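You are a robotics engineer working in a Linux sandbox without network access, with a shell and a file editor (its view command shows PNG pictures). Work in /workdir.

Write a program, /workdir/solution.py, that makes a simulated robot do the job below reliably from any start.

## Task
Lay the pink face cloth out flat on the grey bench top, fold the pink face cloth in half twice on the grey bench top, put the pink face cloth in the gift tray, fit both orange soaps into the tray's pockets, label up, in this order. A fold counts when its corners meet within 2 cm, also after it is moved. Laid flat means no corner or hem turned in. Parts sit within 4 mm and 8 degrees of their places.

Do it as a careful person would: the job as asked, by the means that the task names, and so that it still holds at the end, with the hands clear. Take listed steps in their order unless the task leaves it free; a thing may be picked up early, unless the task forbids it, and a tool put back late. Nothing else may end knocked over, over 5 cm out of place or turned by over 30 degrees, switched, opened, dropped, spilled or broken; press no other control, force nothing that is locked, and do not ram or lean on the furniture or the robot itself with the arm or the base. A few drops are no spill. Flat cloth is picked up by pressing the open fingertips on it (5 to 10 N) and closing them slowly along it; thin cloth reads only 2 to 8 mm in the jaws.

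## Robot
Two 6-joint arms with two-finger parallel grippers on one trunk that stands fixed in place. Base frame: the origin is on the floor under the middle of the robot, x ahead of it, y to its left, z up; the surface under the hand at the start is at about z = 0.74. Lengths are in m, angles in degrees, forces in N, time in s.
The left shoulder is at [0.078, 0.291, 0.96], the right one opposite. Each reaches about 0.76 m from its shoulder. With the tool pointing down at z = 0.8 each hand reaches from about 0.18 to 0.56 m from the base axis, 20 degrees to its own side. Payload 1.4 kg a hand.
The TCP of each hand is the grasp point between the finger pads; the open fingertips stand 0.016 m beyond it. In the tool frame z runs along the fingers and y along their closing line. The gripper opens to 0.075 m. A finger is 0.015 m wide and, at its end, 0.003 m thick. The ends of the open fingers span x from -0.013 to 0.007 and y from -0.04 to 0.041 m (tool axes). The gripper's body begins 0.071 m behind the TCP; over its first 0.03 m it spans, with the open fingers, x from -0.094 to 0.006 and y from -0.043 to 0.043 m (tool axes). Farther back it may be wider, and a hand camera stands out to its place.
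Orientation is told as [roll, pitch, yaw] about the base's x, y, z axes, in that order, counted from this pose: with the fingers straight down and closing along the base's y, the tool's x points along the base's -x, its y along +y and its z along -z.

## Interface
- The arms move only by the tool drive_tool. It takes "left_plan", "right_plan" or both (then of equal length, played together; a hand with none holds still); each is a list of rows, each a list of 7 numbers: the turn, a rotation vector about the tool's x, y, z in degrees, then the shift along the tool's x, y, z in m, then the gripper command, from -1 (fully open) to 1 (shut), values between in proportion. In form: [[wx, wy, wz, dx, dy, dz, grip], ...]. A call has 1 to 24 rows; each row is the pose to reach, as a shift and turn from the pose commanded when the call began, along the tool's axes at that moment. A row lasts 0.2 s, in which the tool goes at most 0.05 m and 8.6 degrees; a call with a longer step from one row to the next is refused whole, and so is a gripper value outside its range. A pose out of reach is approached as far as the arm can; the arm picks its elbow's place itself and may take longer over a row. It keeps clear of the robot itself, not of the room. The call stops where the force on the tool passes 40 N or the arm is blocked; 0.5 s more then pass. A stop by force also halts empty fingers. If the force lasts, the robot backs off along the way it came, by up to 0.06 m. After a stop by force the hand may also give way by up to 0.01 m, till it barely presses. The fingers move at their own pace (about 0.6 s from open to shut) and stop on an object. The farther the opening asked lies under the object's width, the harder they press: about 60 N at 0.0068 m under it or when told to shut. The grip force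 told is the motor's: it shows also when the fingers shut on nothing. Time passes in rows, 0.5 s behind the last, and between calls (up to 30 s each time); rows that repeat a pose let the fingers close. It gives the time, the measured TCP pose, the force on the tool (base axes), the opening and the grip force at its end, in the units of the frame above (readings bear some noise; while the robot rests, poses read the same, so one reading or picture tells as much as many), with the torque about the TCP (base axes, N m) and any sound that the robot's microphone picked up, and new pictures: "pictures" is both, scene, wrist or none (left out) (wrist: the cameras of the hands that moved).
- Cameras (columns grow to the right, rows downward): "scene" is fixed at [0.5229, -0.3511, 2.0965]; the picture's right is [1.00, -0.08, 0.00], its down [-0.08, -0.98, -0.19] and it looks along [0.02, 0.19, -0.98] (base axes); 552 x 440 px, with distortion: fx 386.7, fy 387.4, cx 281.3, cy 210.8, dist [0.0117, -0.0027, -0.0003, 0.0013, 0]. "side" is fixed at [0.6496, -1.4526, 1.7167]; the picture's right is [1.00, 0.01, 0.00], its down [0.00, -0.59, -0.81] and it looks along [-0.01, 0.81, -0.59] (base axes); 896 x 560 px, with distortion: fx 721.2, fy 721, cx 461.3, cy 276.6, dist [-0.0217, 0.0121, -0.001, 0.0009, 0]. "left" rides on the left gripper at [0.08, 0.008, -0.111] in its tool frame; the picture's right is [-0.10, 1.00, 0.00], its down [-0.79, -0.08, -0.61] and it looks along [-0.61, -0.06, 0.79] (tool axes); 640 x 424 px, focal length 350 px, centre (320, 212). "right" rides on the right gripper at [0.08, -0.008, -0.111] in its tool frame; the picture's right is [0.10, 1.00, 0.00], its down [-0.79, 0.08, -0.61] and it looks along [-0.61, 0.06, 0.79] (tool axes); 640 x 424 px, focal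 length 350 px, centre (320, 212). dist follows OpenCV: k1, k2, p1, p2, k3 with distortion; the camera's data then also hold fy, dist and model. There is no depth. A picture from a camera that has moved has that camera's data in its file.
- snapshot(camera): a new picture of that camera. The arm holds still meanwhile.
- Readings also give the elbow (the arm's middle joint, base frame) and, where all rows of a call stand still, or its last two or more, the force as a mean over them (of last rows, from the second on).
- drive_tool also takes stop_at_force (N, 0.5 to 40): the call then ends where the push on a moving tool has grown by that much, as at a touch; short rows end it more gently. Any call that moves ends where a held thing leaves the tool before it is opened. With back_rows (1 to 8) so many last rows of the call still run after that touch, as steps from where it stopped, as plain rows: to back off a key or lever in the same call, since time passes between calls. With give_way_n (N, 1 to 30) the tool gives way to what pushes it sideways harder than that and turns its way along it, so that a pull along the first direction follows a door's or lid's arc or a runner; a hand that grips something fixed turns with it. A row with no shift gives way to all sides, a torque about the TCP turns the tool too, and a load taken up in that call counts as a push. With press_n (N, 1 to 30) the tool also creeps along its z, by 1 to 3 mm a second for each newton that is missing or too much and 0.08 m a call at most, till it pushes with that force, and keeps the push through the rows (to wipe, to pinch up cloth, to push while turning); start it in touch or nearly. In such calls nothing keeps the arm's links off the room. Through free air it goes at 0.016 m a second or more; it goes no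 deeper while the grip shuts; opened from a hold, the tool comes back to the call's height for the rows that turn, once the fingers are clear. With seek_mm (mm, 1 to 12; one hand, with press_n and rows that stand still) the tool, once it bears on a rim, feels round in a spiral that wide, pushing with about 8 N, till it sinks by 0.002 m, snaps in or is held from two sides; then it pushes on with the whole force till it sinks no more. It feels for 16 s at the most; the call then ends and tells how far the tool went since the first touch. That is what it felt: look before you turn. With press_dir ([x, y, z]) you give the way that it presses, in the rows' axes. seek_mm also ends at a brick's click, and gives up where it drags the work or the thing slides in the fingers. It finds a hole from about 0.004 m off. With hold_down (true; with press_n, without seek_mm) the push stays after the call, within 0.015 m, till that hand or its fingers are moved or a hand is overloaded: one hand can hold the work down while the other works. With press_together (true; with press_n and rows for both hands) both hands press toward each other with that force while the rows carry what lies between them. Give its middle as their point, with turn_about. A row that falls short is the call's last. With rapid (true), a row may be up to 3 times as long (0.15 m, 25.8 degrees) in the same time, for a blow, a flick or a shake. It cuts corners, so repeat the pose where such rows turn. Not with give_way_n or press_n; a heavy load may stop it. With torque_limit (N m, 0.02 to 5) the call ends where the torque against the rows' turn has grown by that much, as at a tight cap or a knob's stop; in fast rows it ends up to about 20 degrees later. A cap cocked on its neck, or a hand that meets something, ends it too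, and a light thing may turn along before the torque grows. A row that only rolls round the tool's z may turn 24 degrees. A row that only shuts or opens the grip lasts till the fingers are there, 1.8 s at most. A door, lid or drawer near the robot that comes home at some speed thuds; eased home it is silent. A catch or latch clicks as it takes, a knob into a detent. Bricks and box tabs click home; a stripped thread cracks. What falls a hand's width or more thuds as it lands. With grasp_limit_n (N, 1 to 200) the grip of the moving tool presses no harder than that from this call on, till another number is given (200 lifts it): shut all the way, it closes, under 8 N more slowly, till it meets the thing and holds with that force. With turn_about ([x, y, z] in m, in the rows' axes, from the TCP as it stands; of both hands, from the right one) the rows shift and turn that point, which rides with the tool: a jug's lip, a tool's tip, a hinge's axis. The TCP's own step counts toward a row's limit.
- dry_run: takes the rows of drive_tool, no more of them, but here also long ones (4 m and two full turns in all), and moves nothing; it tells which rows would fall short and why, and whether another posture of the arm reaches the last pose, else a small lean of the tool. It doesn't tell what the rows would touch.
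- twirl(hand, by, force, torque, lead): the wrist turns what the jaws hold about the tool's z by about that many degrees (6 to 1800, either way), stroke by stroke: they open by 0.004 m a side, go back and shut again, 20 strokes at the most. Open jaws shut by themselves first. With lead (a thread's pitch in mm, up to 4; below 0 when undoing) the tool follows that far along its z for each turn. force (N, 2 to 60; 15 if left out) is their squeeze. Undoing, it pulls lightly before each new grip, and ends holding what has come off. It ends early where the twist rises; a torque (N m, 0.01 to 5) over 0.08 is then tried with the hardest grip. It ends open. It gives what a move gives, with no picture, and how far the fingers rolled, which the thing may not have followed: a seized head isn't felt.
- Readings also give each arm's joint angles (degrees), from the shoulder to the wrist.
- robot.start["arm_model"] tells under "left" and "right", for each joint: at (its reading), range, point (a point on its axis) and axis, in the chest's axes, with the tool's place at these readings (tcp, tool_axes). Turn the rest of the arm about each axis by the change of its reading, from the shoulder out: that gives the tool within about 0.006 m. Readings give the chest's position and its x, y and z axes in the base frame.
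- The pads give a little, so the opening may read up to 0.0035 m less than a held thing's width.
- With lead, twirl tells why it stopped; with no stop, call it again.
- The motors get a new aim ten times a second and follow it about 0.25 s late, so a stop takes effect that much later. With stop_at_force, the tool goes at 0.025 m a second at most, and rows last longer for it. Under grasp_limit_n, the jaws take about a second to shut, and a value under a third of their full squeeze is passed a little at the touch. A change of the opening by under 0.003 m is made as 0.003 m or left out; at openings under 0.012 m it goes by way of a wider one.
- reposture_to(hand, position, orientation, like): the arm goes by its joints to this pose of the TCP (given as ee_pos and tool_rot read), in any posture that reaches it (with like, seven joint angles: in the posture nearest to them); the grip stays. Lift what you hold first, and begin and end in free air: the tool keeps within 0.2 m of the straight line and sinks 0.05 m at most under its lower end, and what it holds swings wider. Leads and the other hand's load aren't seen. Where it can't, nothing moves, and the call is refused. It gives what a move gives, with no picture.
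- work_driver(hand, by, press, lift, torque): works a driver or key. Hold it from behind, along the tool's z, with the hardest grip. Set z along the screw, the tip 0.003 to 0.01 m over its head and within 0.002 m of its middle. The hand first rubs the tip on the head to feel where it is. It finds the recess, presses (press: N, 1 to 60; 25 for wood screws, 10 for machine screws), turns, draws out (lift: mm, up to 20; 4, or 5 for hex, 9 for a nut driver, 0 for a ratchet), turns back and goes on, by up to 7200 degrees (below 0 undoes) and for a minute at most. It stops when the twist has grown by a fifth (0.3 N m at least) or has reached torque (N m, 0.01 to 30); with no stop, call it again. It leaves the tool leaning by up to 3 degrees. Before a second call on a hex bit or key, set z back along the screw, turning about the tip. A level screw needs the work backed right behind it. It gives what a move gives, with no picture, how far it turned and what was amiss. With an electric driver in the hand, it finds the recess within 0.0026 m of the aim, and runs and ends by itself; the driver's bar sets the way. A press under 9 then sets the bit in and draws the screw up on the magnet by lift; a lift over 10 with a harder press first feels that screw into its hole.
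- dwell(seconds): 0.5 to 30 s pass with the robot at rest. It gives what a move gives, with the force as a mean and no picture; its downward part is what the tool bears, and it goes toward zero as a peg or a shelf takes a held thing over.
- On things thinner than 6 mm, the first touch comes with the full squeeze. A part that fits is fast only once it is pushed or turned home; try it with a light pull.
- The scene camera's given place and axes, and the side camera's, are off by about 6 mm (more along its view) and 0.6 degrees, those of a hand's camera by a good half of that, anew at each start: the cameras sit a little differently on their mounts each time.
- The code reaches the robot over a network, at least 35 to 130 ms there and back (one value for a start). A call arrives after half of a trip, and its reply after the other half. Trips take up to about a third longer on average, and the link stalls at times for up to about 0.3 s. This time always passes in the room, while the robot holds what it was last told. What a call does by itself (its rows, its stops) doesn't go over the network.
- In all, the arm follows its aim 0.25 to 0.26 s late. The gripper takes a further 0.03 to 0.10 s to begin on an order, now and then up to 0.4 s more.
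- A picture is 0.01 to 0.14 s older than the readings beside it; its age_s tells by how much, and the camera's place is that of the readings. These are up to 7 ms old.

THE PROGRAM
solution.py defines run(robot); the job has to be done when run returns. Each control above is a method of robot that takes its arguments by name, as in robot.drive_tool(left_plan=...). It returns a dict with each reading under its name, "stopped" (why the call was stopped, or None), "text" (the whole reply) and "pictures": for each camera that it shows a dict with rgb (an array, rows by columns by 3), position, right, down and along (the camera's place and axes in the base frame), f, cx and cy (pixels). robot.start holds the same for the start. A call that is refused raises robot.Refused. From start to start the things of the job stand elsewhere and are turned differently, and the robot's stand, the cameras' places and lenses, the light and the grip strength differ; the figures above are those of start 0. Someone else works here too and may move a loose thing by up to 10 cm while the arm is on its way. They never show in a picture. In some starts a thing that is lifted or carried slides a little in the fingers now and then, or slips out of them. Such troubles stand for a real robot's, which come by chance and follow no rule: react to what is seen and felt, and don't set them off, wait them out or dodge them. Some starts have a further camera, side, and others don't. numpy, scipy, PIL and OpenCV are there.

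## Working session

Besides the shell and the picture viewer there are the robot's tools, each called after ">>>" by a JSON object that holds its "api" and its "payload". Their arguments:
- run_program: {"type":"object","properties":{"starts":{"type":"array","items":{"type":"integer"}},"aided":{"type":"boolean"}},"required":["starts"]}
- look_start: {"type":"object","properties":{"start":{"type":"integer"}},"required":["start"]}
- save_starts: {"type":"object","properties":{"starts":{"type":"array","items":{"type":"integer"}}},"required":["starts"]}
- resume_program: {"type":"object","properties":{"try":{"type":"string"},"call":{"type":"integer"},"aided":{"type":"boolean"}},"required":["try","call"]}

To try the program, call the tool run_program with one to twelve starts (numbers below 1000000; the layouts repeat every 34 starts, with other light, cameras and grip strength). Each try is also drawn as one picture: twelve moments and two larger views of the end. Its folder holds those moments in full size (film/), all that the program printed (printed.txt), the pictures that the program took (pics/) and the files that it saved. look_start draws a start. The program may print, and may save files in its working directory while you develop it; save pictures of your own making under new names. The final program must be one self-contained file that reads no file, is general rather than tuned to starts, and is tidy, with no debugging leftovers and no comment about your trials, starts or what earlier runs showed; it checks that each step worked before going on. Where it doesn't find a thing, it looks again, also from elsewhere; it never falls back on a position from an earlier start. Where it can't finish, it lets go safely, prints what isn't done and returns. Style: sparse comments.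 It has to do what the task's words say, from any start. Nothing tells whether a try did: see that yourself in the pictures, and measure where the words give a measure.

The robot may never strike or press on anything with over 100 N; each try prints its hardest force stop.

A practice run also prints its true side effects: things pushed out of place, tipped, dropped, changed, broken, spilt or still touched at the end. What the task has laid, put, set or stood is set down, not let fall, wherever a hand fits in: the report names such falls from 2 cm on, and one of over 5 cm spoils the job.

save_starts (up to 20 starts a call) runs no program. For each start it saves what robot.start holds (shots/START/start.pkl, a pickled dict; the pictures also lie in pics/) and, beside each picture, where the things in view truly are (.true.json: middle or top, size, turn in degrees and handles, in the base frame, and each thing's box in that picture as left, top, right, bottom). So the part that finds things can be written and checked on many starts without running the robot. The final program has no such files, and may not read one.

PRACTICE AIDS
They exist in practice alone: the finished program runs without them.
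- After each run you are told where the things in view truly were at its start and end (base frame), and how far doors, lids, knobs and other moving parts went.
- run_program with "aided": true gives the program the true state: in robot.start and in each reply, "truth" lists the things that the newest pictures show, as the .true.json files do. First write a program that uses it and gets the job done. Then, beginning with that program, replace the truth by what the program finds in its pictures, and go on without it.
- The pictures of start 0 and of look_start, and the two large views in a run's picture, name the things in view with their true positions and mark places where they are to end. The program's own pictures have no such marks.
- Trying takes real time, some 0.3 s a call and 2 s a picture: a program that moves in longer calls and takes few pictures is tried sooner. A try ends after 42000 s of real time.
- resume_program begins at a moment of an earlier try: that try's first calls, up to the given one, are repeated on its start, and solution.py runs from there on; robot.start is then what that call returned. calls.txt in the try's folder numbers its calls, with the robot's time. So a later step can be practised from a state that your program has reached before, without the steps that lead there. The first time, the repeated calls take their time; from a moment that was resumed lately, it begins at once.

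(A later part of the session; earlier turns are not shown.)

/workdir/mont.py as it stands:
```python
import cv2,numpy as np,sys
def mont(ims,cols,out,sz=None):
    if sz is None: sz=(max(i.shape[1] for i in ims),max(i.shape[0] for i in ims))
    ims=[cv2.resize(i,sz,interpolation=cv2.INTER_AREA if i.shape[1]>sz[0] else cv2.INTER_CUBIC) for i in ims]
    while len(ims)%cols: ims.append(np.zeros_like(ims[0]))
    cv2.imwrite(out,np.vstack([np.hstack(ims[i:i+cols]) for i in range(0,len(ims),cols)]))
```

```bash
cd /workdir && cat src/a_base.py src/c_rig.py
```

```text
"""Spread a face cloth, fold it twice, lay it in the gift tray and seat two soaps."""
import itertools
import math
import re

import cv2
import numpy as np
from scipy.optimize import least_squares
from scipy.spatial.transform import Rotation as Rot

BENCH = 0.74
TIP = 0.016
SPAN = 0.075
CLOTH = 0.265
SIGN = {'left': 1.0, 'right': -1.0}
HANDS = tuple(SIGN)
UP = np.array([0.0, 0.0, 1.0])
DOWN = np.diag([-1.0, 1.0, -1.0])


class Failed(Exception):
    """A step that did not work."""


# ---------------------------------------------------------------- geometry

def norm(v):
    return float(np.linalg.norm(v))


def unit(v):
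    return np.asarray(v, float) / max(norm(v), 1e-9)


def bearing(v):
    return math.degrees(math.atan2(v[1], v[0]))


def heading(a):
    return np.array([math.cos(math.radians(a)), math.sin(math.radians(a))])


def left_of(v):
    return np.array([-v[1], v[0]])


def wrap(a, period=360):
    return (a + period / 2) % period - period / 2


def rx(a):
    c, s = math.cos(a), math.sin(a)
    return np.array([[1, 0, 0], [0, c, -s], [0, s, c]])


def ry(a):
    c, s = math.cos(a), math.sin(a)
    return np.array([[c, 0, s], [0, 1, 0], [-s, 0, c]])


def rz(a):
    c, s = math.cos(a), math.sin(a)
    return np.array([[c, -s, 0], [s, c, 0], [0, 0, 1]])


def turn_of(vector):
    return cv2.Rodrigues(np.asarray(vector, float))[0]


def turn_between(a, b):
    return Rot.from_matrix(a.T @ b).as_rotvec()


def tool(yaw, pitch=0.0, roll=0.0):
    """Fingers down and closing across `yaw`; pitch points them along it, roll to its left."""
    return rz(math.radians(yaw)) @ rx(math.radians(roll)) @ ry(-math.radians(pitch)) @ DOWN


def over(xy, height, R):
    """TCP position that has the fingertips `height` above the bench at xy."""
    return np.array([xy[0], xy[1], BENCH + height]) - TIP * R[:, 2]


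def tips(p, R):
    return p + TIP * R[:, 2]


# ---------------------------------------------------------------- arm model

UPPER, FORE, WRIST, BEND = 0.264, 0.2522, 0.0737, math.radians(13.76)
HAND = np.array([0.044, 0.0, 0.1666])
LIMITS = np.radians([[-144, 169], [-84, 114], [38, 171], [-82, 82], [7, 173], [-112, 112]])
STIFFNESS = np.array([80.0, 80.0, 80.0, 10.0, 10.0, 10.0])
FRICTION = np.radians([0.3, 1.2, 0.9, 0.65, 0.4, 0.55])
# Spheres round the gripper, the wrist and the camera: tool x, y, z and radius.
BULK = np.array([[0, 0.03, 0, 0.012], [0, -0.03, 0, 0.012], [-0.02, 0.04, -0.09, 0.022],
                 [-0.02, -0.04, -0.09, 0.022], [-0.06, 0, -0.095, 0.045],
                 [-0.044, 0, -0.1666, 0.069], [0.09, 0, -0.111, 0.02]])
PLATFORM = np.array([0.175, 0.41, 0.865])


def base_of(hand):
    return np.array([0.06, 0.3 * SIGN[hand], 0.96])


def forward(hand, q):
    """TCP position, orientation and position Jacobian at joint angles q."""
    s = SIGN[hand]
    A = rz(-s * q[0])

    def link(a):
        return A[:, 0] * math.sin(a) + UP * math.cos(a)

    shoulder = base_of(hand) + 0.02 * A[:, 0]
    elbow = shoulder + UPPER * link(q[1])
    knuckle = elbow + FORE * link(q[1] + q[2] - BEND)
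    pitch = q[1] + q[2] + q[3]
    wrist = knuckle + WRIST * link(pitch)
    B = A @ ry(pitch - math.pi)
    C = B @ rx(s * (q[4] - math.pi / 2))
    R = C @ rz(s * q[5]) @ DOWN
    p = wrist + R @ HAND
    axes = np.array([-s * UP, A[:, 1], A[:, 1], A[:, 1], s * B[:, 0], s * C[:, 2]])
    points = np.array([base_of(hand), shoulder, elbow, knuckle, wrist, wrist])
    return p, R, np.cross(axes, p - points).T


def inverse(hand, p, R):
    s = SIGN[hand]
    w = p - R @ HAND - base_of(hand)
    azimuth = math.atan2(w[1], w[0])
    M = rz(-azimuth) @ R @ DOWN
    pitch = math.atan2(M[0, 2], M[2, 2]) + math.pi
    x = math.hypot(w[0], w[1]) - 0.02 - WRIST * math.sin(pitch)
    z = w[2] - WRIST * math.cos(pitch)
    k = (x * x + z * z - UPPER ** 2 - FORE ** 2) / (2 * UPPER * FORE)
    if abs(k) > 1:
        return None
    bend = math.acos(k)
    lift = math.atan2(x, z) - math.atan2(FORE * math.sin(bend), UPPER + FORE * k)
    side = math.asin(-max(-1.0, min(1.0, M[1, 2])))
    return np.array([-s * azimuth, lift, bend + BEND, pitch - lift - bend - BEND,
                     s * side + math.pi / 2, s * math.atan2(M[1, 0], M[1, 1])])


def reaches(hand, p, R):
    q = inverse(hand, p, R)
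    if q is None or (q < LIMITS[:, 0]).any() or (q > LIMITS[:, 1]).any():
        return False
    centres = p + BULK[:, :3] @ R.T
    beyond = np.maximum(np.c_[centres[:, 0], abs(centres[:, 1]), centres[:, 2]] - PLATFORM, 0)
    post = np.linalg.norm(centres[:, :2] - base_of(hand)[:2], axis=1) - 0.06
    return bool((np.minimum(np.linalg.norm(beyond, axis=1), post) > BULK[:, 3]).all())


def gap_between(a, b):
    """Free room between two grippers at poses a and b."""
    ca, cb = a[0] + BULK[:, :3] @ a[1].T, b[0] + BULK[:, :3] @ b[1].T
    return float((np.linalg.norm(ca[:, None] - cb, axis=2) - BULK[:, 3, None] - BULK[:, 3]).min())


def leaning(hand, xy, height, R):
    """The pose nearest to R with the fingertips at a place, leaning as far as the reach needs."""
    out = unit(np.asarray(xy) - base_of(hand)[:2])
    axis = np.array([out[1], -out[0], 0])
    for twist in (0, 10, -10, 20, -20, 35, -35):
        for tilt in [*range(0, 76, 2), *range(-2, -30, -2)]:
            Q = turn_of(axis * math.radians(tilt)) @ rz(math.radians(twist)) @ R
            if reaches(hand, over(xy, height, Q), Q):
                return over(xy, height, Q), Q
    raise Failed(f'the {hand} hand cannot reach [{xy[0]:.2f}, {xy[1]:.2f}]')


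def grasps(hand, xy, wanted, slack=0):
    """Ways to set the fingertips down at xy, near one of the (yaw, roll) wanted: (cost, orientation)."""
    found = []
    margin = 0.012 * unit(np.asarray(xy) - base_of(hand)[:2])
    for rank, (yaw, roll) in enumerate(wanted):
        for off in range(-slack, slack + 1, 10 if slack > 20 else 5):
            for pitch in range(-32, 37, 4):
                R = tool(yaw + off, pitch, roll)
                if all(reaches(hand, over(xy + k * margin, z, R), R) for k, z in ((-0.5, -0.02), (1, 0), (1, 0.04))):
                    found.append((abs(off) + 0.7 * abs(pitch) + 12 * rank, R))
    return sorted(found, key=lambda f: f[0])


def across(direction):
    """Both ways of closing the fingers across a direction."""
    return [(bearing(direction), 0), (bearing(direction) + 180, 0)]


def along(inward, lean):
    """Both ways of closing the fingers along a direction, pointing into it by `lean`."""
    return [(bearing(inward) - 90, lean), (bearing(inward) + 90, -lean)]


def yaw_of(R):
    return bearing(R[:, 1]) - 90


def pitch_of(R):
    return math.degrees(math.asin(R[:2, 2] @ heading(yaw_of(R))))


# ---------------------------------------------------------------- motion

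class Arm:
    """What one arm was told, what it is meant to do, and how it lags."""

    def __init__(self, pose, width):
        self.sent = self.goal = pose
        self.width = width
        self.adrift = False
        self.side = np.zeros(6)
        self.lead = np.array([-FRICTION, FRICTION])
        self.mounts = []
        self.grey = None


class Rig:
    """Moves the hands through absolute poses, leading each joint by its friction."""

    def __init__(self, robot):
        self.robot = robot
        self.reply = robot.start
        self.scene = None, None
        self.has_side = 'side' in self.reply.get('pictures', {})
        self.arms = {h: Arm(self.pose(h), 0.0 if self.squeeze(h) > 3 else self.width(h)) for h in HANDS}
        for hand in HANDS:
            if hand in self.reply.get('pictures', {}):
                self.hand_view(hand)

    def pose(self, hand):
        R = Rot.from_euler('xyz', self.reply[hand + '_tool_rot'], degrees=True).as_matrix() @ DOWN
        return np.array(self.reply[hand + '_ee_pos'], float), R

    def width(self, hand):
        return self.reply[hand + '_width']

    def squeeze(self, hand):
        return self.reply[hand + '_finger_force']

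    def aims(self, hand, poses, push):
        arm = self.arms[hand]
        before, aims = inverse(hand, *arm.goal), []
        for p, R, width in poses:
            q = inverse(hand, p, R)
            if q is not None and before is not None:
                arm.side = np.clip(arm.side + (q - before) / math.radians(0.25), -1, 1)
                lead = arm.lead.mean(0) + arm.side * (arm.lead[1] - arm.lead[0]) / 2
                if push:
                    lead = lead - push * forward(hand, q)[2][2] / STIFFNESS
                p, R, _ = forward(hand, q + lead)
            aims.append((p, R, width))
            before = q
        return aims

    @staticmethod
    def subdivide(starts, paths, step, degrees):
        rows, now = {h: [] for h in paths}, dict(starts)
        for stops in zip(*paths.values()):
            legs, count = {}, 1
            for hand, stop in zip(paths, stops):
                p0, R0, w0 = now[hand]
                now[hand] = p, R, w = [old if new is None else new for old, new in zip(now[hand], stop)]
                legs[hand] = p0, R0, w0, p - p0, turn_between(R0, R), w - w0
                count = max(count, math.ceil(norm(p - p0) / step - 1e-6),
                            math.ceil(math.degrees(norm(legs[hand][4])) / degrees - 1e-6))
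            for hand, (p0, R0, w0, dp, dr, dw) in legs.items():
                rows[hand] += [(p0 + f * dp, R0 @ turn_of(f * dr), w0 + f * dw)
                               for f in np.arange(1, count + 1) / count]
        return rows

    def plans(self, rows):
        plans = {}
        for hand, poses in rows.items():
            (p0, R0), before = self.arms[hand].sent, np.zeros(3)
            plan = plans[hand + '_plan'] = []
            for p, R, width in poses:
                turn = np.degrees(turn_between(R0, R))
                before = min((turn, turn - 360 * unit(turn)), key=lambda t: norm(t - before))
                plan.append(np.r_[before, R0.T @ (p - p0), np.clip(round(1 - 2 * width / SPAN, 4), -1, 1)].tolist())
        return plans

    def feasible(self, rows):
        sparse = {h: r[::-math.ceil(len(r) / 24)][::-1] for h, r in rows.items()}
        text = self.robot.dry_run(**self.plans(sparse))['text']
        if 'fall short' in text: log('  | DRY', text[:200])  #DEV
        return 'fall short' not in text

    def move(self, paths, step=0.03, push=0.0, hold=0, check=False, pictures=None, **options):
        """Play paths of (position, orientation, opening), None keeping a value; True if not cut short."""
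        arms = {h: self.arms[h] for h in paths}
        sides = {h: a.side for h, a in arms.items()}
        pace = 3 if options.get('rapid') else 1
        poses = self.subdivide({h: (*a.goal, a.width) for h, a in arms.items()}, paths, step, 7.5 * pace)
        aims = {h: self.aims(h, poses[h], push) for h in arms}
        rows = self.subdivide({h: (*a.sent, a.width) for h, a in arms.items()}, aims, 0.049 * pace, 8.4 * pace)
        if check and not self.feasible(rows):
            for hand, arm in arms.items():
                arm.side = sides[hand]
            return False
        rows = {h: r + r[-1:] * hold for h, r in rows.items()}
        left = len(next(iter(rows.values())))
        while left:
            done = min(left, 24)
            extra = {'pictures': pictures} if pictures and done == left else {}
            self.reply = self.robot.drive_tool(**self.plans({h: r[:done] for h, r in rows.items()}),
                                               **options, **extra)
            dev_reply(self.reply)  #DEV
            short = re.findall(r'out of reach.*?row (\d+).*?short by ([\d.]+) m', self.reply['text'])
            if short:
                done = min(int(row) for row, _ in short)
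            for hand, arm in arms.items():
                *arm.sent, arm.width = rows[hand][done - 1]
                arm.adrift |= bool(short)
            if self.reply['stopped'] or any(float(by) > 0.003 for _, by in short):
                for hand, arm in arms.items():
                    arm.goal, arm.side = self.pose(hand), np.zeros(6)
                    if self.reply['stopped']:
                        arm.sent = arm.goal
                return False
            rows, left = {h: r[done:] for h, r in rows.items()}, left - done
        for hand, arm in arms.items():
            arm.goal = poses[hand][-1][:2]
        return True

    def stay(self, hands, rows=1, **options):
        return self.move({h: [(None, None, None)] * rows for h in hands}, **options)

    def grip(self, hands, width, **options):
        return self.move({h: [(None, None, width)] for h in hands}, **options)

    def travel(self, goals, width=None, then=None, **options):
        """Go to poses through free air along the joints' own arcs, and on through `then`."""
        paths = {}
        for hand, goal in goals.items():
            q0, q1 = inverse(hand, *self.arms[hand].goal), inverse(hand, *goal)
            paths[hand] = [(*goal, width)] if q0 is None else (q0, q1)
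        count = 1
        for hand, ends in paths.items():
            if len(ends) == 2:
                (p0, R0), (p1, R1) = self.arms[hand].goal, goals[hand]
                count = max(count, math.ceil(norm(p1 - p0) / 0.037),
                            math.ceil(math.degrees(norm(turn_between(R0, R1))) / 7))
        for hand, ends in paths.items():
            if len(ends) == 2:
                floor = min(self.arms[hand].goal[0][2], goals[hand][0][2])
                steps = [forward(hand, ends[0] + (ends[1] - ends[0]) * k / count)[:2] for k in range(1, count + 1)]
                paths[hand] = [(np.r_[p[:2], max(p[2], floor)], R, width) for p, R in steps]
            else:
                paths[hand] = ends * count
            paths[hand] += then[hand] if then else []
        return self.move(paths, step=0.044, check=True, **options)

    def settle(self, hands, within=0.002, tries=3, **options):
        """Work off what the joints' friction has left of the error."""
        for _ in range(tries):
            astray = []
            for hand in hands:
                arm, now = self.arms[hand], self.pose(hand)
                if norm(now[0] - arm.goal[0]) < within and norm(turn_between(now[1], arm.goal[1])) < 0.02:
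                    continue
                wanted, reached = inverse(hand, *arm.goal), inverse(hand, *now)
                if wanted is None or reached is None:
                    continue
                astray.append(hand)
                for j, error in enumerate(wanted - reached):
                    if abs(error) > math.radians(0.07):
                        if abs(arm.side[j]) > 0.9:
                            arm.lead[int(arm.side[j] > 0), j] += 0.9 * error
                        arm.side[j] = math.copysign(1, error)
                arm.lead = np.clip(arm.lead, np.array([-FRICTION, FRICTION]) - 0.025,
                                   np.array([-FRICTION, FRICTION]) + 0.025)
            if not astray:
                break
            self.stay(hands, 2, **options)

    def rise(self, hands, height, width=None):
        """Straight up until the fingertips are that high."""
        paths = {}
        for hand in hands:
            p, R = self.arms[hand].goal
            end = tips(p, R)
            if end[2] < BENCH + height - 0.002:
                paths[hand] = [(*leaning(hand, end[:2], height, R), width)]
        return self.move(paths) if paths else True

    def park(self, hands=HANDS):
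        """Out of the way at the sides, with open fingers."""
        goals = {}
        for hand in hands:
            R = tool(55 * SIGN[hand])
            goal = over((0.21, 0.53 * SIGN[hand]), 0.17, R), R
            if norm(self.arms[hand].goal[0] - goal[0]) > 0.01:
                goals[hand] = goal
        self.rise(goals, 0.1)
        if goals and not self.travel(goals, SPAN):
            for hand in goals:
                self.arms[hand].adrift = True
        for hand, (p, R) in goals.items():
            arm = self.arms[hand]
            if arm.adrift:
                rpy = Rot.from_matrix(R @ DOWN).as_euler('xyz', degrees=True)
                try:
                    self.reply = self.robot.reposture_to(hand=hand, position=p.tolist(), orientation=rpy.tolist())
                except self.robot.Refused:
                    continue
                dev_show(self, hand, 'reposture')  #DEV
                arm.sent = arm.goal = self.pose(hand) if self.reply['stopped'] else (p, R)
                arm.side, arm.adrift = np.zeros(6), False

    def hand_view(self, hand):
        """The hand camera's picture in the last reply, placed by the fingertips that it shows."""
        if hand not in self.reply.get('pictures', {}):
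            self.stay([hand], pictures='wrist')
        arm, view = self.arms[hand], View(self.reply['pictures'][hand])
        p, R = self.pose(hand)
        if self.width(hand) > 0.035 and self.squeeze(hand) < 2:
            error = view.mount_error(p, R, self.width(hand))
            if error is not None:
                arm.mounts.append(error)
        if arm.mounts:
            view.at = view.at + R @ np.median(arm.mounts, 0)
        view.hide_gripper(p, R, self.width(hand))
        view.balance()
        return view

    def fixed_view(self, camera='scene'):
        reply = self.robot.snapshot(camera=camera)
        dev_reply(reply)  #DEV
        view = View(reply['pictures'][camera])
        ahead = [[0.3, -0.3, BENCH], [0.75, -0.3, BENCH], [0.75, 0.35, BENCH], [0.3, 0.35, BENCH]]
        region = cv2.fillConvexPoly(np.zeros_like(view.seen), view.pixels(ahead).astype(np.int32), 1)
        view.balance(region > 0)
        return view

    def outlooks(self):
        """Views of the bench: the scene camera's first, then those from elsewhere."""
        self.park()
        if self.scene[0] is not self.reply:
            self.scene = self.reply, self.fixed_view()
        yield self.scene[1]
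        yield self.fixed_view()
        if self.has_side:
            yield self.fixed_view('side')
        for y in (0.25, 0.0):
            for hand in HANDS:
                R = tool(0, 55)
                if self.travel({hand: leaning(hand, (0.4, y * SIGN[hand]), 0.4, R)}, hold=1, pictures='wrist'):
                    view = self.hand_view(hand)
                    self.park()
                    yield view

    def search(self, finder, what):
        for view in self.outlooks():
            found = finder(view)
            if found:
                return found
        raise Failed(f'{what} is not to be seen')
```

```bash
cd /workdir && cat src/b_vision.py src/d_things.py
```

```text
# ---------------------------------------------------------------- pictures

# Corners of a finger in the tool frame, y counted outward from its pad.
FINGER = np.array([[0.008, 0, 0.016], [0.008, 0.003, 0.016], [-0.013, 0, 0.016], [-0.013, 0.003, 0.016],
                   [0.007, 0.025, -0.05], [0.007, -0.001, -0.05], [-0.05, -0.001, -0.05],
                   [-0.04, 0.028, -0.05], [0.007, 0.025, -0.075]])
HOUSING = np.array([[x, y, z] for x in (0.006, -0.09) for y in (-0.046, 0.046) for z in (-0.056, -0.1)])


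class View:
    """A picture with its camera, and its colours as measured against the grey bench."""

    def __init__(self, picture):
        self.rgb = np.asarray(picture['rgb'], np.float32)
        self.at = np.array(picture['position'], float)
        u, _, vt = np.linalg.svd([picture['right'], picture['down'], picture['along']])
        self.axes = u @ vt
        self.K = np.array([[picture['f'], 0, picture['cx']],
                           [0, picture.get('fy') or picture['f'], picture['cy']], [0, 0, 1.0]])
        self.dist = np.array(np.zeros(5) if picture.get('dist') is None else picture['dist'], float)
        self.seen = np.ones(self.rgb.shape[:2], np.uint8)
        self.grey = None

    def pixels(self, points):
        c = (np.asarray(points, float) - self.at) @ self.axes.T
        depth = np.maximum(c[..., 2], 1e-3)
        x, y = c[..., 0] / depth, c[..., 1] / depth
        k1, k2, p1, p2, k3 = self.dist
        r2 = np.minimum(x * x + y * y, 2.0)
        g = 1 + r2 * (k1 + r2 * (k2 + r2 * k3))
        x, y = x * g + 2 * p1 * x * y + p2 * (r2 + 2 * x * x), y * g + p1 * (r2 + 2 * y * y) + 2 * p2 * x * y
        return np.stack([self.K[0, 0] * x + self.K[0, 2], self.K[1, 1] * y + self.K[1, 2]], -1)

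    def hide(self, points):
        hull = cv2.convexHull(self.pixels(points).astype(np.int32))
        cv2.fillConvexPoly(self.seen, hull, 0)
        cv2.polylines(self.seen, [hull], True, 0, 4)

    def hide_gripper(self, p, R, width):
        for part in [HOUSING] + [(FINGER + [0, width / 2, 0]) * [1, s, 1] for s in (1, -1)]:
            self.hide(p + part @ R.T)

    def hide_pink(self):
        r, g, b = cv2.split(cv2.blur(self.rgb, (5, 5)) / self.grey)
        pink = (r > 1.1 * g) & (g - b < 0.03 * g + 0.4 * (r - g))
        pink = cv2.morphologyEx(pink.astype(np.uint8), cv2.MORPH_OPEN, np.ones((7, 7), np.uint8))
        self.seen[cv2.dilate(pink, np.ones((9, 9), np.uint8)) > 0] = 0

    def mount_error(self, p, R, width):
        """How far the camera sits from its given place, in tool axes, going by the fingertips."""
        ends = p + np.array([[0.007, s * (width / 2 + 0.0016), TIP] for s in (1, -1)]) @ R.T
        grey = cv2.GaussianBlur(self.rgb.mean(2), (0, 0), 0.8)
        found = []
        for u, v in self.pixels(ends).astype(int):
            window = grey[v - 30:v + 40, u - 32:u + 33]
            dark, bright = np.percentile(window, (4, 60))
            labels = cv2.connectedComponents((window < (dark + bright) / 2).astype(np.uint8))[1]
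            rows, columns = np.nonzero(labels == np.bincount(labels[-1], minlength=2)[1:].argmax() + 1)
            if bright < 1.6 * dark or not len(rows) or rows.min() < 3:
                return None
            end = columns[rows < rows.min() + 3]
            if np.ptp(end) > 14:
                return None
            found.append([u - 32 + end.mean(), v - 30 + rows.min() - 0.5])
        fit = least_squares(lambda d: (self.pixels(ends - R @ d) - found).ravel(), np.zeros(3), x_scale=0.001)
        return fit.x if abs(fit.fun).max() < 4 and norm(fit.x) < 0.015 else None

    def balance(self, region=None):
        """Take the commonest nearly colourless tone as the bench's grey."""
        rgb = cv2.blur(self.rgb, (5, 5))
        use = (self.seen > 0) if region is None else region
        px = rgb[use & (rgb.max(2) < 250) & (rgb.min(2) > 45)][::3]
        ab = np.log(px[:, [0, 2]] / px[:, 1:2])
        plain = (ab[:, 0] < 0.12) & (abs(ab[:, 1] + 0.03) < 0.18) & (ab[:, 0] > -0.22)
        self.grey = np.median(px[plain], 0) if plain.sum() > 200 else np.full(3, 160.0)


class Patch:
    """A view redrawn from straight above on a level plane; columns run along x, rows along y."""

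    def __init__(self, view, low, high, res, z=BENCH + 0.003):
        self.low, self.res = np.array(low, float), res
        xs, ys = np.meshgrid(np.arange(low[0], high[0], res), np.arange(low[1], high[1], res))
        uv = view.pixels(np.stack([xs, ys, np.full_like(xs, z)], -1)).astype(np.float32)
        rgb = cv2.remap(view.rgb, uv, None, cv2.INTER_LINEAR, borderMode=cv2.BORDER_REPLICATE)
        self.seen = cv2.remap(view.seen, uv, None, cv2.INTER_NEAREST) > 0
        self.xy = np.stack([xs, ys], -1)
        rgb = cv2.GaussianBlur(rgb, (0, 0), 0.8)
        self.glare = rgb[..., 0] > 249
        rgb = rgb * (view.grey[1] / view.grey)
        self.light = rgb[..., 1] / view.grey[1]
        self.red = (rgb[..., 0] - rgb[..., 1]) / (rgb[..., 1] + 12)
        self.yellow = (rgb[..., 1] - rgb[..., 2]) / (rgb[..., 1] + 12)
        self.rgb = rgb  #DEV

    def place(self, px):
        return self.low + np.asarray(px, float) * self.res

    def pink(self):
        level = np.where(self.yellow < 0.03 + 0.4 * self.red, self.red, 0).astype(np.float32)
        size = int(0.03 / self.res) | 1
        smooth = cv2.blur(level, (size // 5 | 1, size // 5 | 1))
        peak = cv2.dilate(smooth, np.ones((size, size), np.uint8))
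        # The cloth is the first thing to be overexposed, and then loses its colour.
        mask = (level > np.clip(0.5 * peak, 0.06, 0.17)) | (self.glare & (self.yellow < 0.09))
        mask &= self.seen & (self.light > 0.2)
        return cv2.morphologyEx(mask.astype(np.uint8), cv2.MORPH_OPEN, np.ones((3, 3), np.uint8))

    def wood(self):
        return ramp(self.yellow, 0.08, 0.18) * ramp(self.red, -0.08, -0.02) * self.seen

    def mean_over(self, level, yaw, *boxes):
        """At each place, the mean level in boxes (x, y, half length, half width) turned by yaw."""
        half = int(max(math.hypot(abs(x) + a, abs(y) + b) for x, y, a, b in boxes) / self.res) + 2
        xy = np.stack(np.meshgrid(*[np.arange(-half, half + 1) * self.res] * 2), -1)
        u, v = xy @ heading(yaw), xy @ heading(yaw + 90)
        kernel = sum(np.clip(0.5 + np.minimum(a - abs(u - x), b - abs(v - y)) / self.res, 0, 1)
                     for x, y, a, b in boxes)
        return cv2.filter2D(level.astype(np.float32), -1, kernel / kernel.sum(), borderType=cv2.BORDER_CONSTANT)


def ramp(level, start, end):
    return np.clip((level - start) / (end - start), 0, 1)


def fit_line(points):
    middle = points.mean(0)
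    return middle, np.linalg.svd(points - middle, full_matrices=False)[2][0]


def crossing(a, b):
    return a[0] + a[1] * np.linalg.solve(np.c_[a[1], -b[1]], b[0] - a[0])[0]


class Corner:
    def __init__(self, index, xy, inward, angle):
        self.index, self.xy, self.inward, self.angle = index, xy, inward, angle


class Outline:
    """The cloth's silhouette: points 2 mm apart, anticlockwise, and its corners."""

    STEP = 0.002

    def __init__(self, points):
        if cv2.contourArea(points.astype(np.float32), True) < 0:
            points = points[::-1]
        points = sum(np.roll(points, k, 0) for k in range(-2, 3)) / 5
        ring = np.vstack([points, points[:1]])
        run = np.r_[0, np.cumsum(np.linalg.norm(np.diff(ring, axis=0), axis=1))]
        at = np.arange(0, run[-1], self.STEP)
        self.points = np.c_[np.interp(at, run, ring[:, 0]), np.interp(at, run, ring[:, 1])]
        m = cv2.moments((self.points * 1000).astype(np.float32))
        self.area = m['m00'] / 1e6
        self.centre = np.array([m['m10'], m['m01']]) / m['m00'] / 1000
        self.corners = self.find_corners()

    def stretch(self, a, b):
        return self.points[np.arange(a, b + 1) % len(self.points)]

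    def find_corners(self):
        pts = self.points
        ahead = np.roll(pts, -14, 0) - np.roll(pts, -3, 0)
        behind = np.roll(pts, 3, 0) - np.roll(pts, 14, 0)
        bend = wrap(np.degrees(np.arctan2(ahead[:, 1], ahead[:, 0]) - np.arctan2(behind[:, 1], behind[:, 0])))
        bend = sum(np.roll(bend, k) for k in range(-3, 4)) / 7
        peak = np.max([np.roll(bend, k) for k in range(-12, 13)], 0)
        corners = []
        for i in np.flatnonzero((bend >= peak) & (bend > 38)):
            inward = unit(unit(ahead[i]) - unit(behind[i]))
            near = self.stretch(i - 6, i + 6)
            k = int(np.argmin(near @ inward))
            corners.append(Corner(i + k - 6, near[k], inward, 180 - bend[i]))
        return corners

    def between(self, a, b):
        return self.stretch(a.index, a.index + (b.index - a.index) % len(self.points))

    def bulge(self, a, b):
        """How far the outline strays from the straight line from corner a on to corner b."""
        return float(abs((self.between(a, b) - a.xy) @ left_of(unit(b.xy - a.xy))).max())

    def quad(self):
        """The four crossings of the sides of the enclosing rectangle, each side fitted by itself."""
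        box = cv2.boxPoints(cv2.minAreaRect((self.points * 1000).astype(np.float32))) / 1000
        if cv2.contourArea(box.astype(np.float32), True) < 0:
            box = box[::-1]
        ends = [int(np.argmin(np.linalg.norm(self.points - c, axis=1))) for c in box]
        lines = []
        for a, b in zip(ends, ends[1:] + ends[:1]):
            side = self.stretch(a, a + (b - a) % len(self.points))
            lines.append(fit_line(side[len(side) // 10:len(side) - len(side) // 10]))
        return np.array([crossing(lines[i - 1], lines[i]) for i in range(4)])

    def is_like(self, other):
        return np.linalg.norm(self.points[::5, None] - other.points, axis=2).min(1).mean() < 0.005

    def is_flat(self):
        if self.area < 0.955 * CLOTH ** 2:
            return False
        quad = self.quad()
        sides = np.linalg.norm(quad - np.roll(quad, 1, 0), axis=1)
        cut = max(np.linalg.norm(self.points - c, axis=1).min() for c in quad)
        return sides.min() > 0.955 * CLOTH and cut < 0.011

    def is_folded(self, length, width):
        """Whether it is about a rectangle of these shares of the cloth's side."""
        if not -0.035 < self.area / CLOTH ** 2 - length * width < 0.085:
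            return False
        quad = self.quad()
        sides = np.sort(np.linalg.norm(quad - np.roll(quad, 1, 0), axis=1))
        return abs(sides - 0.01 - CLOTH * np.repeat([width, length], 2)).max() < 0.035


def find_cloth(view):
    patch = Patch(view, (0.05, -0.85), (1.0, 0.95), 0.0015)
    mask = cv2.morphologyEx(patch.pink(), cv2.MORPH_CLOSE, np.ones((3, 3), np.uint8))
    contours = cv2.findContours(mask, cv2.RETR_EXTERNAL, cv2.CHAIN_APPROX_NONE)[0]
    best, most = None, 0.03
    for contour in contours:
        if 0.006 < cv2.contourArea(contour) * patch.res ** 2 < 1.4 * CLOTH ** 2:
            inside = cv2.drawContours(np.zeros_like(mask), [contour], 0, 1, -1) > 0
            pinkness = np.percentile(patch.red[inside] - patch.yellow[inside], 80)
            if pinkness > most:
                best, most = contour, pinkness
    return None if best is None else Outline(patch.place(best[:, 0]))


def match_outline(view, points, xy, radius, search, z):
    """Where a hand camera sees the stretch of the outline round xy: the shift, or None."""
    res, half = 0.001, 1.5 * radius + search
    patch = Patch(view, xy - half, xy + half, res, BENCH + z)
    sample = np.where(patch.seen, 2.0 * patch.pink() - 1, 0)
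    pad = int(search / res)
    drawn = np.zeros(np.add(sample.shape, 2 * pad), np.uint8)
    cv2.fillPoly(drawn, [np.round(((points - patch.low) / res + pad) * 8).astype(np.int32)], 1, shift=3)
    drawn = 2 * drawn.astype(np.float32) - 1
    shifts = (pad - np.stack(np.meshgrid(np.arange(2 * pad + 1), np.arange(2 * pad + 1)), -1)) * res
    shift = np.zeros(2)
    for spread in (max(radius, 0.8 * search), radius, radius):
        weight = np.exp(-((patch.xy - xy - shift) ** 2).sum(-1) / (2 * spread ** 2)) * patch.seen
        if (weight * (sample > 0)).sum() < 0.03 * weight.sum():
            return None
        score = cv2.matchTemplate(drawn, (sample * weight / weight.sum()).astype(np.float32), cv2.TM_CCORR)
        best = np.unravel_index(np.argmax(score - 0.015 * (shifts ** 2).sum(-1) / search ** 2), score.shape)
        shift = shifts[best]
    DBG['match'] = round(float(score[best]), 2)  #DEV
    return shift if score[best] > 0.7 and abs(shift).max() < search else None



# ---------------------------------------------------------------- the tray and the soaps

# The tray's frame lies at the middle of its rim, x toward the pockets; a soap's at its centre, x lengthwise.
TRAY = np.array([0.134, 0.103, 0.032])
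WALL, DIVIDER = 0.006, 0.069
BED, HALF_BED = np.array([-0.031, 0, -0.027]), 0.097
POCKETS = np.array([[0.1, 0.0462, -0.003], [0.1, -0.0462, -0.003]])
LIP, POCKET_DEPTH = np.array([0.022, 0.0277, 0]), 0.008
SOAP, ROUND, BAND = np.array([0.026, 0.02, 0.01]), 0.0018, 0.0143
CUBE = np.array([[x, y, z] for x in (1, -1) for y in (1, -1) for z in (1, -1)])
BRIGHT, WARM, WOODEN = np.array([[0.4, 0.4, 0.4], [1, 0, -1], [1, 1, -1]])


def level_pose(xy, z, yaw):
    return np.array([xy[0], xy[1], z]), rz(math.radians(yaw))


def points_of(pose, points):
    return pose[0] + np.asarray(points, float) @ pose[1].T


def within(frame, pose):
    """A pose as told in another's frame."""
    return frame[1].T @ (pose[0] - frame[0]), frame[1].T @ pose[1]


def carried(frame, pose):
    return frame[0] + frame[1] @ pose[0], frame[1] @ pose[1]


def tray_edges():
    """Edges as (start, end, the way across them, the colour that is lost on crossing)."""
    x, y = TRAY[:2] - WALL / 2
    bars = [((-x, y, 0), (x, y, 0)), ((x, y, 0), (x, -y, 0)), ((x, -y, 0), (-x, -y, 0)),
            ((-x, -y, 0), (-x, y, 0)), ((DIVIDER, y, 0), (DIVIDER, -y, 0))]
    edges = []
    for a, b in np.array(bars):
        run = unit(b - a) * WALL
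        for out in (np.cross(run, UP), np.cross(UP, run)):
            edges.append((a + run + out / 2, b - run + out / 2, out, WOODEN))
    for pocket, side in itertools.product(POCKETS, ((1, 0, 0), (-1, 0, 0), (0, 1, 0), (0, -1, 0))):
        middle, run = pocket + side * LIP, 0.9 * np.cross(side, UP) * LIP
        edges.append((middle - run, middle + run, -np.array(side), BRIGHT))
    return edges


def soap_edges(eye):
    """The edges of a soap that are seen from `eye`, a point in its frame."""
    x, y, z = np.eye(3)
    core, edges = SOAP - ROUND, []
    faces = [s * axis for axis in (z, y, x) for s in (1, -1)]
    shown = [face @ eye > abs(face) @ SOAP + 0.05 * norm(eye) for face in faces]
    for i, face in enumerate(faces):
        for j, other in enumerate(faces):
            if not shown[i] or face @ other or shown[j] and i > 0:
                continue
            run, axis = np.cross(face, other), (face + other) * core
            out = unit(face + other) if shown[j] else unit(np.cross(run, eye - axis))
            middle, end = axis + ROUND * out * np.sign(out @ (face + other)), abs(run) @ core
            spans = [(-end, -BAND - 0.001), (BAND + 0.001, end)] if run @ x else [(-end, end)]
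            if shown[j]:
                spans = [(0.002 - BAND, BAND - 0.002)] if run @ x else spans
            edges += [(middle + a * run, middle + b * run, other, BRIGHT if shown[j] else WARM) for a, b in spans]
        if shown[i] and not face @ x:
            run = np.cross(face, x) * core
            edges += [(face * SOAP + s * BAND * x - run, face * SOAP + s * BAND * x + run, -s * x, WARM)
                      for s in (1, -1)]
    return edges


def fit_edges(view, edges, pose, doubt, step, blurs):
    """Pull a pose, known to `doubt` (shifts, turns), onto the picture's edges: (share of them found, pose)."""
    rows = [(a + f * (b - a), unit(b - a), unit(out), colour) for a, b, out, colour in edges
            for f in np.linspace(0, 1, int(norm(b - a) / step) + 2)]
    points, tangents, outs, colours = map(np.array, zip(*rows))
    image = cv2.GaussianBlur(view.rgb / view.grey.astype(np.float32), (0, 0), 0.7)
    prior = np.diag(1 / np.r_[doubt[:3], np.radians(doubt[3:])] ** 2)
    x = np.zeros(6)

    def moved(x):
        return pose[0] + x[:3], turn_of(x[3:]) @ pose[1]

    def project(x, offset=0):
        return view.pixels(points_of(moved(x), points + offset))

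    def drops(at, normal, offsets):
        uv = (at[:, None] + offsets[:, None] * normal[:, None]).astype(np.float32)
        gap = (1.2 * normal[:, None]).astype(np.float32)
        before, after = (cv2.remap(image, uv + s * gap, None, cv2.INTER_LINEAR) for s in (-1, 1))
        seen = np.minimum(*(cv2.remap(view.seen, uv + 2 * s * gap, None, cv2.INTER_NEAREST) for s in (-1, 1)))
        return np.maximum(((before - after) * colours[:, None]).sum(-1), 0) * seen, seen

    for blur in blurs:
        at = project(x)
        normal = (project(x, 1e-3 * tangents) - at)[:, ::-1] * [1, -1]
        normal *= np.sign((normal * (project(x, 1e-3 * outs) - at)).sum(1, keepdims=True))
        normal /= np.linalg.norm(normal, axis=1, keepdims=True) + 1e-9
        offsets = np.arange(-2 * blur - 1, 2 * blur + 1.1, 0.5)
        pull = drops(at, normal, offsets)[0] ** 3 * np.exp(-0.5 * (offsets / blur) ** 2)
        shift = pull @ offsets / (pull.sum(1) + 1e-9)
        weight = np.minimum(np.cbrt(pull.max(1)) / 0.15, 1) ** 2 / (blur ** 2 + 2 * shift ** 2) / 4
        J = np.stack([((project(x + d) - at) * normal).sum(1) / 1e-4 for d in 1e-4 * np.eye(6)], 1)
        x += np.linalg.solve(J.T * weight @ J + prior, J.T @ (weight * shift) * 1.3 - prior @ x)
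    drop, seen = drops(project(x), normal, np.zeros(1))
    return float(np.minimum(drop / 0.12, 1).sum() / max(seen.sum(), 0.25 * len(seen))), moved(x)


def fit_tray(view, pose, doubt, blurs=(8, 6, 5, 4, 3, 3, 2, 2, 1.5, 1.5, 1.5)):
    return fit_edges(view, tray_edges(), pose, doubt, 0.003, blurs)


def fit_soap(view, pose, doubt, blurs=(8, 6, 5, 4, 3, 3, 2, 2)):
    for stage in (blurs, (2, 1.5, 1.5, 1.5)):
        edges = soap_edges(pose[1].T @ (view.at - pose[0]))
        if not edges:
            return 0.0, pose
        score, pose = fit_edges(view, edges, pose, doubt, 0.0012, stage)
    return score, pose


def best_of(fits):
    return max(fits, key=lambda fit: fit[0])


def rough_tray(view, low, high, yaws):
    """The place and yaw, but for a half turn, at which the tray's outline best fits the wood in view."""
    patch = Patch(view, low, high, 0.004, BENCH + 0.02)
    wood, (a, b) = (2 * patch.wood() - 1) * patch.seen * (1 - patch.pink()), TRAY[:2]
    margin = [(s * (a + 0.02), 0, 0.015, b) for s in (1, -1)] + [(0, s * (b + 0.02), a, 0.015) for s in (1, -1)]
    scores = np.array([patch.mean_over(wood, yaw, (0, 0, a, b)) - 0.5 * patch.mean_over(wood, yaw, *margin)
                       for yaw in yaws])
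    k, row, column = np.unravel_index(scores.argmax(), scores.shape)
    DBG['rough'] = round(float(scores.max()), 2)  #DEV
    return (patch.xy[row, column], yaws[k]) if scores.max() > 0.2 else None


def find_tray(view):
    """The tray's pose in a fixed camera's picture, or None."""
    rough = rough_tray(view, (0.05, -0.85), (1.0, 0.75), np.arange(0, 180, 5))
    if rough is None:
        return None
    score, pose = best_of(fit_tray(view, level_pose(rough[0], BENCH + TRAY[2], rough[1] + flip),
                                   (0.02, 0.02, 0.005, 0.3, 0.3, 5), (4, 3, 3, 2, 2, 1.5, 1.5))
                          for flip in (0, 180))
    DBG['tray'] = DBG['rough'], score  #DEV
    return pose if score > 0.35 else None


def sight_tray(view, guess):
    """The tray's full pose in a hand camera's picture, or None."""
    doubt = (0.02, 0.02, 0.012, 4, 4, 5)
    fits = [fit_tray(view, guess, doubt)]
    if fits[0][0] < 0.85:
        rough = rough_tray(view, guess[0][:2] - 0.3, guess[0][:2] + 0.3,
                           bearing(guess[1][:, 0]) + np.arange(-30, 31, 5))
        for dx, dy in [(0, 0), (1, 0), (-1, 0), (0, 1), (0, -1), (1, 1), (1, -1), (-1, 1), (-1, -1)] if rough else []:
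            start = level_pose(rough[0] + 0.011 * np.array([dx, dy]), BENCH + TRAY[2], rough[1])
            fits.append(fit_tray(view, start, doubt, (14, 12, 10, 8, 8, 6, 6, 5, 4, 3, 3, 2, 2, 1.5, 1.5)))
    score, pose = best_of(fits)
    DBG['tray'] = [round(f[0], 2) for f in fits]  #DEV
    return pose if score > 0.62 else None


def sight_soap(view, guess, spread=0.008):
    """The full pose of a soap that lies about at `guess`, or None."""
    doubt = (0.01, 0.01, 0.008, 4, 4, 10)
    offsets = [(0, 0, 0), (1, 0, 0), (-1, 0, 0), (0, 1, 0), (0, -1, 0), (0, 0, 1), (0, 0, -1)]
    fits = [fit_soap(view, (guess[0] + spread * np.array(offset), guess[1]), doubt) for offset in offsets]
    score, pose = best_of(fits)
    DBG['soap'] = [round(f[0], 2) for f in fits]  #DEV
    return pose if score > 0.6 else None


def find_soaps(view, low=(0.1, -0.7), high=(0.78, 0.6), z=BENCH + 0.014):
    """Rough poses of the soaps that lie label up, the clearest first."""
    patch = Patch(view, low, high, 0.002, z + SOAP[2])
    orange = ramp(patch.red + patch.yellow, 0, 0.9) * patch.seen
    green = ramp(patch.red, 0, -0.4) * (patch.yellow > -0.02) * patch.seen
    middle, half, yaws, scores = (SOAP[0] + BAND) / 2, (SOAP[0] - BAND) / 2, np.arange(0, 180, 10), []
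    for yaw in yaws:
        ends = np.minimum(*(patch.mean_over(orange, yaw, (s * middle, 0, half, SOAP[1])) for s in (1, -1)))
        band = patch.mean_over(orange, yaw, (0, 0, BAND - 0.003, SOAP[1]))
        stripe = np.maximum(*(patch.mean_over(green, yaw, (0, s * 0.015, 0.012, 0.005)) for s in (1, -1)))
        scores.append(np.maximum(ends - band, 0) * (0.25 + ramp(stripe, 0.02, 0.3)))
    scores = np.array(scores)
    best, found = scores.max(0), []
    while best.max() > max(0.08, 0.25 * scores.max()) and len(found) < 2:
        spot = np.unravel_index(best.argmax(), best.shape)
        DBG.setdefault('soaps', []).append(round(float(best.max()), 2))  #DEV
        found.append(level_pose(patch.xy[spot], z, yaws[scores[:, spot[0], spot[1]].argmax()]))
        best[np.linalg.norm(patch.xy - patch.xy[spot], axis=2) < 0.055] = 0
    DBG.setdefault('soaps', []).append(round(float(best.max()), 2))  #DEV
    return found


DBG = {}  #DEV
```

```bash
cd /workdir && cat src/f_soap.py; cat sm2.sh; cat mm.py al.py
```

```text
# ---------------------------------------------------------------- the soaps

def seat_of(tray, pocket, flip=0, lift=0.0):
    """The pose of a soap in a pocket, or `lift` above that."""
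    return carried(tray, (POCKETS[pocket] + UP * (SOAP[2] - POCKET_DEPTH + lift), rz(math.radians(90 + flip))))


def hand_for(soap, held):
    """The hand's pose that puts a soap, `held` so in its frame, at a pose."""
    R = soap[1] @ held[1].T
    return soap[0] - R @ held[0], R


def misfit(soap, tray, pocket):
    """How a soap lies off its seat: the shift in the tray's axes, the yaw and the tilt."""
    p, R = within(seat_of(tray, pocket), soap)
    return p, wrap(bearing(R[:, 0]), 180), math.degrees(math.acos(min(R[2, 2], 1)))


class Soaps:
    def __init__(self, rig):
        self.rig = rig
        self.seated = set()

    def is_placed(self, soap, tray):
        return any(norm(misfit(soap, tray, k)[0][:2]) < 0.04 for k in self.seated)

    def survey(self):
        tray = self.rig.search(find_tray, 'the tray')
        soaps = self.rig.search(lambda view: [s for s in find_soaps(view) if not self.is_placed(s, tray)], 'a soap')
        log('SURVEY', NOW[0], tray[0], round(bearing(tray[1][:, 0])), [s[0] for s in soaps], DBG); DBG.clear()  #DEV
        return tray, soaps

    def plan(self, soap, tray):
        """Hand, hold, pocket and flip with which the hand reaches both the soap and its seat."""
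        def strain(hand, p, R):
            out = np.r_[unit(p[:2] - base_of(hand)[:2]), 0]
            if not reaches(hand, p, R):
                return math.inf
            return 5 * sum(not reaches(hand, p + k * out + z * UP, R)
                           for k, z in ((-0.01, -0.01), (-0.025, 0), (0.015, 0.02), (0.03, 0.04)))

        plans = []
        for hand, yaw, pitch in itertools.product(HANDS, (90, -90, 0, 180), range(-36, 41, 4)):
            R = tool(yaw, pitch)
            held = within((-TIP * R[:, 2] + 0.009 * abs(R[2, 0]) * UP, R), (np.zeros(3), np.eye(3)))
            cost = 0.6 * abs(pitch) + 6 * (yaw % 180 == 0) + strain(hand, *hand_for(soap, held))
            for pocket, flip in itertools.product({0, 1} - self.seated, (0, 180)) if cost < math.inf else ():
                plans.append((cost + strain(hand, *hand_for(seat_of(tray, pocket, flip), held)),
                              hand, held, pocket, flip))
        plans = [p for p in plans if p[0] < math.inf]
        return min(plans, key=lambda p: p[0])[1:] if plans else None

    def reach(self, hand, soap, held, lift=0.0):
        p, R = hand_for(soap, held)
        end = tips(p, R)
        return leaning(hand, end[:2], end[2] - BENCH + lift, R)

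    def bring(self, hand, pose, step=0.012, within=0.001):
        """Go to a pose with care and take a picture there."""
        done = self.rig.move({hand: [(*pose, None)]}, step=step, hold=1)
        self.rig.settle([hand], within, 3)
        self.rig.stay([hand], pictures='wrist')
        dev_show(self.rig, hand, 'bring')  #DEV
        return done

    def look_for(self, hand, soap, tray):
        """The soap nearest to where one is expected, as the hand's camera sees it, or None."""
        view, xy = self.rig.hand_view(hand), soap[0][:2]
        rough = sorted(find_soaps(view, xy - 0.17, xy + 0.17, soap[0][2]), key=lambda s: norm(s[0] - soap[0]))
        for guess in rough + [soap]:
            found = sight_soap(view, guess)
            log('  soap', guess[0], DBG, None if found is None else dev_pose(found)); DBG.clear()  #DEV
            if found is not None and not self.is_placed(found, tray):
                flip = 180 * (found[1][:, 0] @ soap[1][:, 0] < 0)
                return found[0], found[1] @ rz(math.radians(flip))
        return None

    def take(self, hand, soap, held, tray):
        """Grip a soap and lift it; returns how it then lies in the hand and where it lay, or None."""
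        rig = self.rig
        size = 2 * abs(held[1][1]) @ SOAP
        rig.travel({hand: self.reach(hand, soap, held, 0.11)}, size + 0.018,
                   then={hand: [(*self.reach(hand, soap, held, 0.075), None)]}, hold=1, pictures='wrist')
        for look in range(4):
            seen = self.look_for(hand, soap, tray)
            if seen is None:
                return None
            soap, moved = seen, norm(seen[0] - soap[0])
            if look and moved < 0.008:
                break
            self.bring(hand, self.reach(hand, soap, held, 0.06 if moved > 0.06 else 0.026), 0.02, 0.002)
        self.bring(hand, self.reach(hand, soap, held), 0.008, 0.002)
        log('  at soap', dev_pose(within(rig.pose(hand), sight_soap(rig.hand_view(hand), soap) or soap)), 'want', dev_pose(held), DBG); DBG.clear()  #DEV
        rig.grip([hand], 0.0, hold=3, grasp_limit_n=20)
        dev_show(rig, hand, 'grip')  #DEV
        if abs(rig.width(hand) - size) > 0.006:
            return None
        rig.move({hand: [(*self.reach(hand, soap, held, 0.056), None)]}, step=0.014, hold=1, pictures='wrist')
        held = self.in_hand(hand, rig.hand_view(hand), held)
        return held and (held, soap)

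    def in_hand(self, hand, view, held):
        """How the soap now lies in the hand; None if it is gone."""
        if self.rig.width(hand) < 0.03:
            return None
        pose = self.rig.pose(hand)
        seen = sight_soap(view, carried(pose, held), 0.005)
        log('  held', None if seen is None else dev_pose(within(pose, seen)), DBG); DBG.clear()  #DEV
        return held if seen is None else within(pose, seen)

    def take_stock(self, hand, held, tray):
        """How the soap lies in the hand and where the tray is, by the last picture; None if either is lost."""
        view = self.rig.hand_view(hand)
        held = self.in_hand(hand, view, held)
        if held is None:
            return None
        view.hide(points_of(carried(self.rig.pose(hand), held), CUBE * (SOAP + 0.001)))
        tray = sight_tray(view, tray)
        log('  tray', None if tray is None else dev_pose(tray), DBG); DBG.clear()  #DEV
        return tray and (held, tray)

    def set_in(self, hand, held, tray, pocket, flip):
        """Steer the held soap over the pocket by sight and circle it in; returns the tray's pose, or None."""
        rig = self.rig

        def at(xy, height):
            p, R = seat_of(tray, pocket, flip, POCKET_DEPTH + height)
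            return self.reach(hand, (p + np.r_[xy, 0], R), held)

        if not rig.travel({hand: at((0, 0), 0.037)}, hold=1, pictures='wrist'):
            return None
        looks, pushes, pushed = 0, 0, False
        while pushes < 6 and looks < 8:
            stock = self.take_stock(hand, held, tray)
            if stock is None:
                return None
            held, tray = stock
            soap = carried(rig.pose(hand), held)
            off, yaw, tilt = misfit(soap, tray, pocket)
            log(f'  MISFIT {off * 1000} {yaw:.1f} {tilt:.1f} | {dev_misfit()}')  #DEV
            bias = 0.002 * bool(pushes) * heading(120 * pushes)
            looks += 1
            if pushed and off[2] < POCKET_DEPTH - 0.0028 and abs(off[:2]).max() < 0.0035:
                rig.grip([hand], rig.width(hand) + 0.009, hold=2)
                rig.move({hand: [(*self.reach(hand, soap, held, 0.035), None)]}, step=0.01, hold=1, pictures='wrist')
                return tray
            if pushed:
                rig.move({hand: [(*at(bias, 0.012), None)]}, step=0.01)
                looks, pushes, pushed = 0, pushes + 1, False
            elif (off[2] < POCKET_DEPTH + 0.01 and abs(yaw) < 2 + 0.5 * looks
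                  and norm(soap[0][:2] - seat_of(tray, pocket)[0][:2] - bias) < 0.001 + 0.0004 * looks):
                radii = np.array([0, 2, 3, 4, 4, 5, 5, 6, 6, 7, 7, 7, 6, 5, 4, 2, 0]) / 1000
                rig.move({hand: [(*at(bias + r * heading(51 * k), -0.003 - 0.0005 * k), None)
                                 for k, r in enumerate(radii)]}, step=0.007, hold=1, pictures='wrist')
                dev_show(rig, hand, 'lower')  #DEV
                looks, pushed = 0, True
                continue
            self.bring(hand, at(bias, 0.02 if norm(off[:2]) > 0.015 else 0.006))
        return None

    def put_back(self, hand, held, soap):
        rig = self.rig
        rig.rise([hand], 0.09)
        rig.travel({hand: self.reach(hand, soap, held, 0.05)})
        rig.move({hand: [(*self.reach(hand, soap, held, -0.002), None)]}, step=0.01, hold=1)
        rig.grip([hand], rig.width(hand) + 0.015, hold=2)

    def is_seated(self, hand, tray, pocket):
        view = self.rig.hand_view(hand)
        soap, tray = sight_soap(view, seat_of(tray, pocket), 0.004), sight_tray(view, tray)
        if soap is None or tray is None:
            log('  SEATED?', DBG); DBG.clear()  #DEV
            return False
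        off, yaw, tilt = misfit(soap, tray, pocket)
        log(f'  SEATED {off * 1000} {yaw:.1f} {tilt:.1f} | {dev_misfit()}', DBG); DBG.clear()  #DEV
        return abs(off[:2]).max() < 0.004 and off[2] < 0.0025 and abs(yaw) < 6 and tilt < 10

    def move_one(self, soap, tray, hand, held, pocket, flip):
        log('PLAN', hand, dev_pose(held), pocket, flip)  #DEV
        taken = self.take(hand, soap, held, tray)
        if taken:
            tray = self.set_in(hand, taken[0], tray, pocket, flip)
            if tray and self.is_seated(hand, tray, pocket):
                self.seated.add(pocket)
            elif self.rig.width(hand) > 0.03 and self.rig.squeeze(hand) > 3:
                self.put_back(hand, *taken)

    def fill(self):
        for _ in range(VAR.get('soap_attempts', 8)):
            tray, soaps = self.survey()
            for soap in soaps:
                plan = self.plan(soap, tray)
                if plan:
                    self.move_one(soap, tray, *plan)
                    break
            if len(self.seated) == 2:
                return
        raise Failed(f'{2 - len(self.seated)} of the soaps not seated')
r=$1; shift
for n in "$@"; do echo == $n $(grep -h "^LOOK\|^PULL\|^LAY\|^NOTE doubled\|^FOLD" runs/${r}_start$n/log.txt | sed 's/LOOK t=\([0-9]*\).*area=\([0-9.]*\).*/\2/; s/PULL.*/P/; s/LAY \(.\).*/L\1/; s/NOTE doubled/d/; s/FOLD/F/' | tr '\n' ' '); grep -h "^ST \(fold\|stow\|held$X\)\|^STOW\|^BED\|  |\|None\|Failed\|^NOTE [tc]\|^SLIDE\|pinch .* r .*w=0.0\(0[7-9]\|1\)" runs/${r}_start$n/log.txt | sed 's/np.float64//g; s/p=.*rot=/rot=/; s/ A \[[^]]*\]//; s/ D \[[^]]*\]//; s/, /,/g; s/ area.*overhang//; s/tray \[.*//' | tr -d "'" | cut -c1-${W:-120}; done
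import cv2,sys
from mont import mont
ims=[]
for a in sys.argv[2:]:
    run,*ns=a.split(',')
    for n in ns:
        import glob
        f=glob.glob(f'runs/{run}/pics/{n}*.png')[0]; im=cv2.imread(f)
        if 'scene' in f:
            import numpy as np
            h=cv2.cvtColor(im,cv2.COLOR_BGR2LAB)[...,1].astype(int); h=cv2.blur(h.astype(np.float32),(15,15)); y,x=np.unravel_index(h.argmax(),h.shape)
            im=cv2.resize(cv2.getRectSubPix(im,(150,100),(float(x),float(y))),(640,424),interpolation=cv2.INTER_CUBIC)
        elif 'side' not in f: im=im[::-1,::-1].copy()
        cv2.putText(im,run[4:]+' '+n,(3,24),0,0.8,(0,0,255),2); ims.append(im)
mont(ims,int(sys.argv[1]),'v/m0.png',(400,265))
import cv2,sys,glob
from mont import mont
d='runs/'+sys.argv[1]; fs=sorted(glob.glob(f'{d}/pics/*_{sys.argv[2]}.png')); a,b=int(sys.argv[3]),int(sys.argv[4]); fs=fs[a:b if b else None]; ims=[]
for f in fs:
    im=cv2.imread(f)[::-1,::-1].copy(); cv2.putText(im,f.split('/')[-1][:3],(3,24),0,0.8,(0,0,255),2); ims.append(im)
mont(ims,4,'v/m0.png',(400,265))
```

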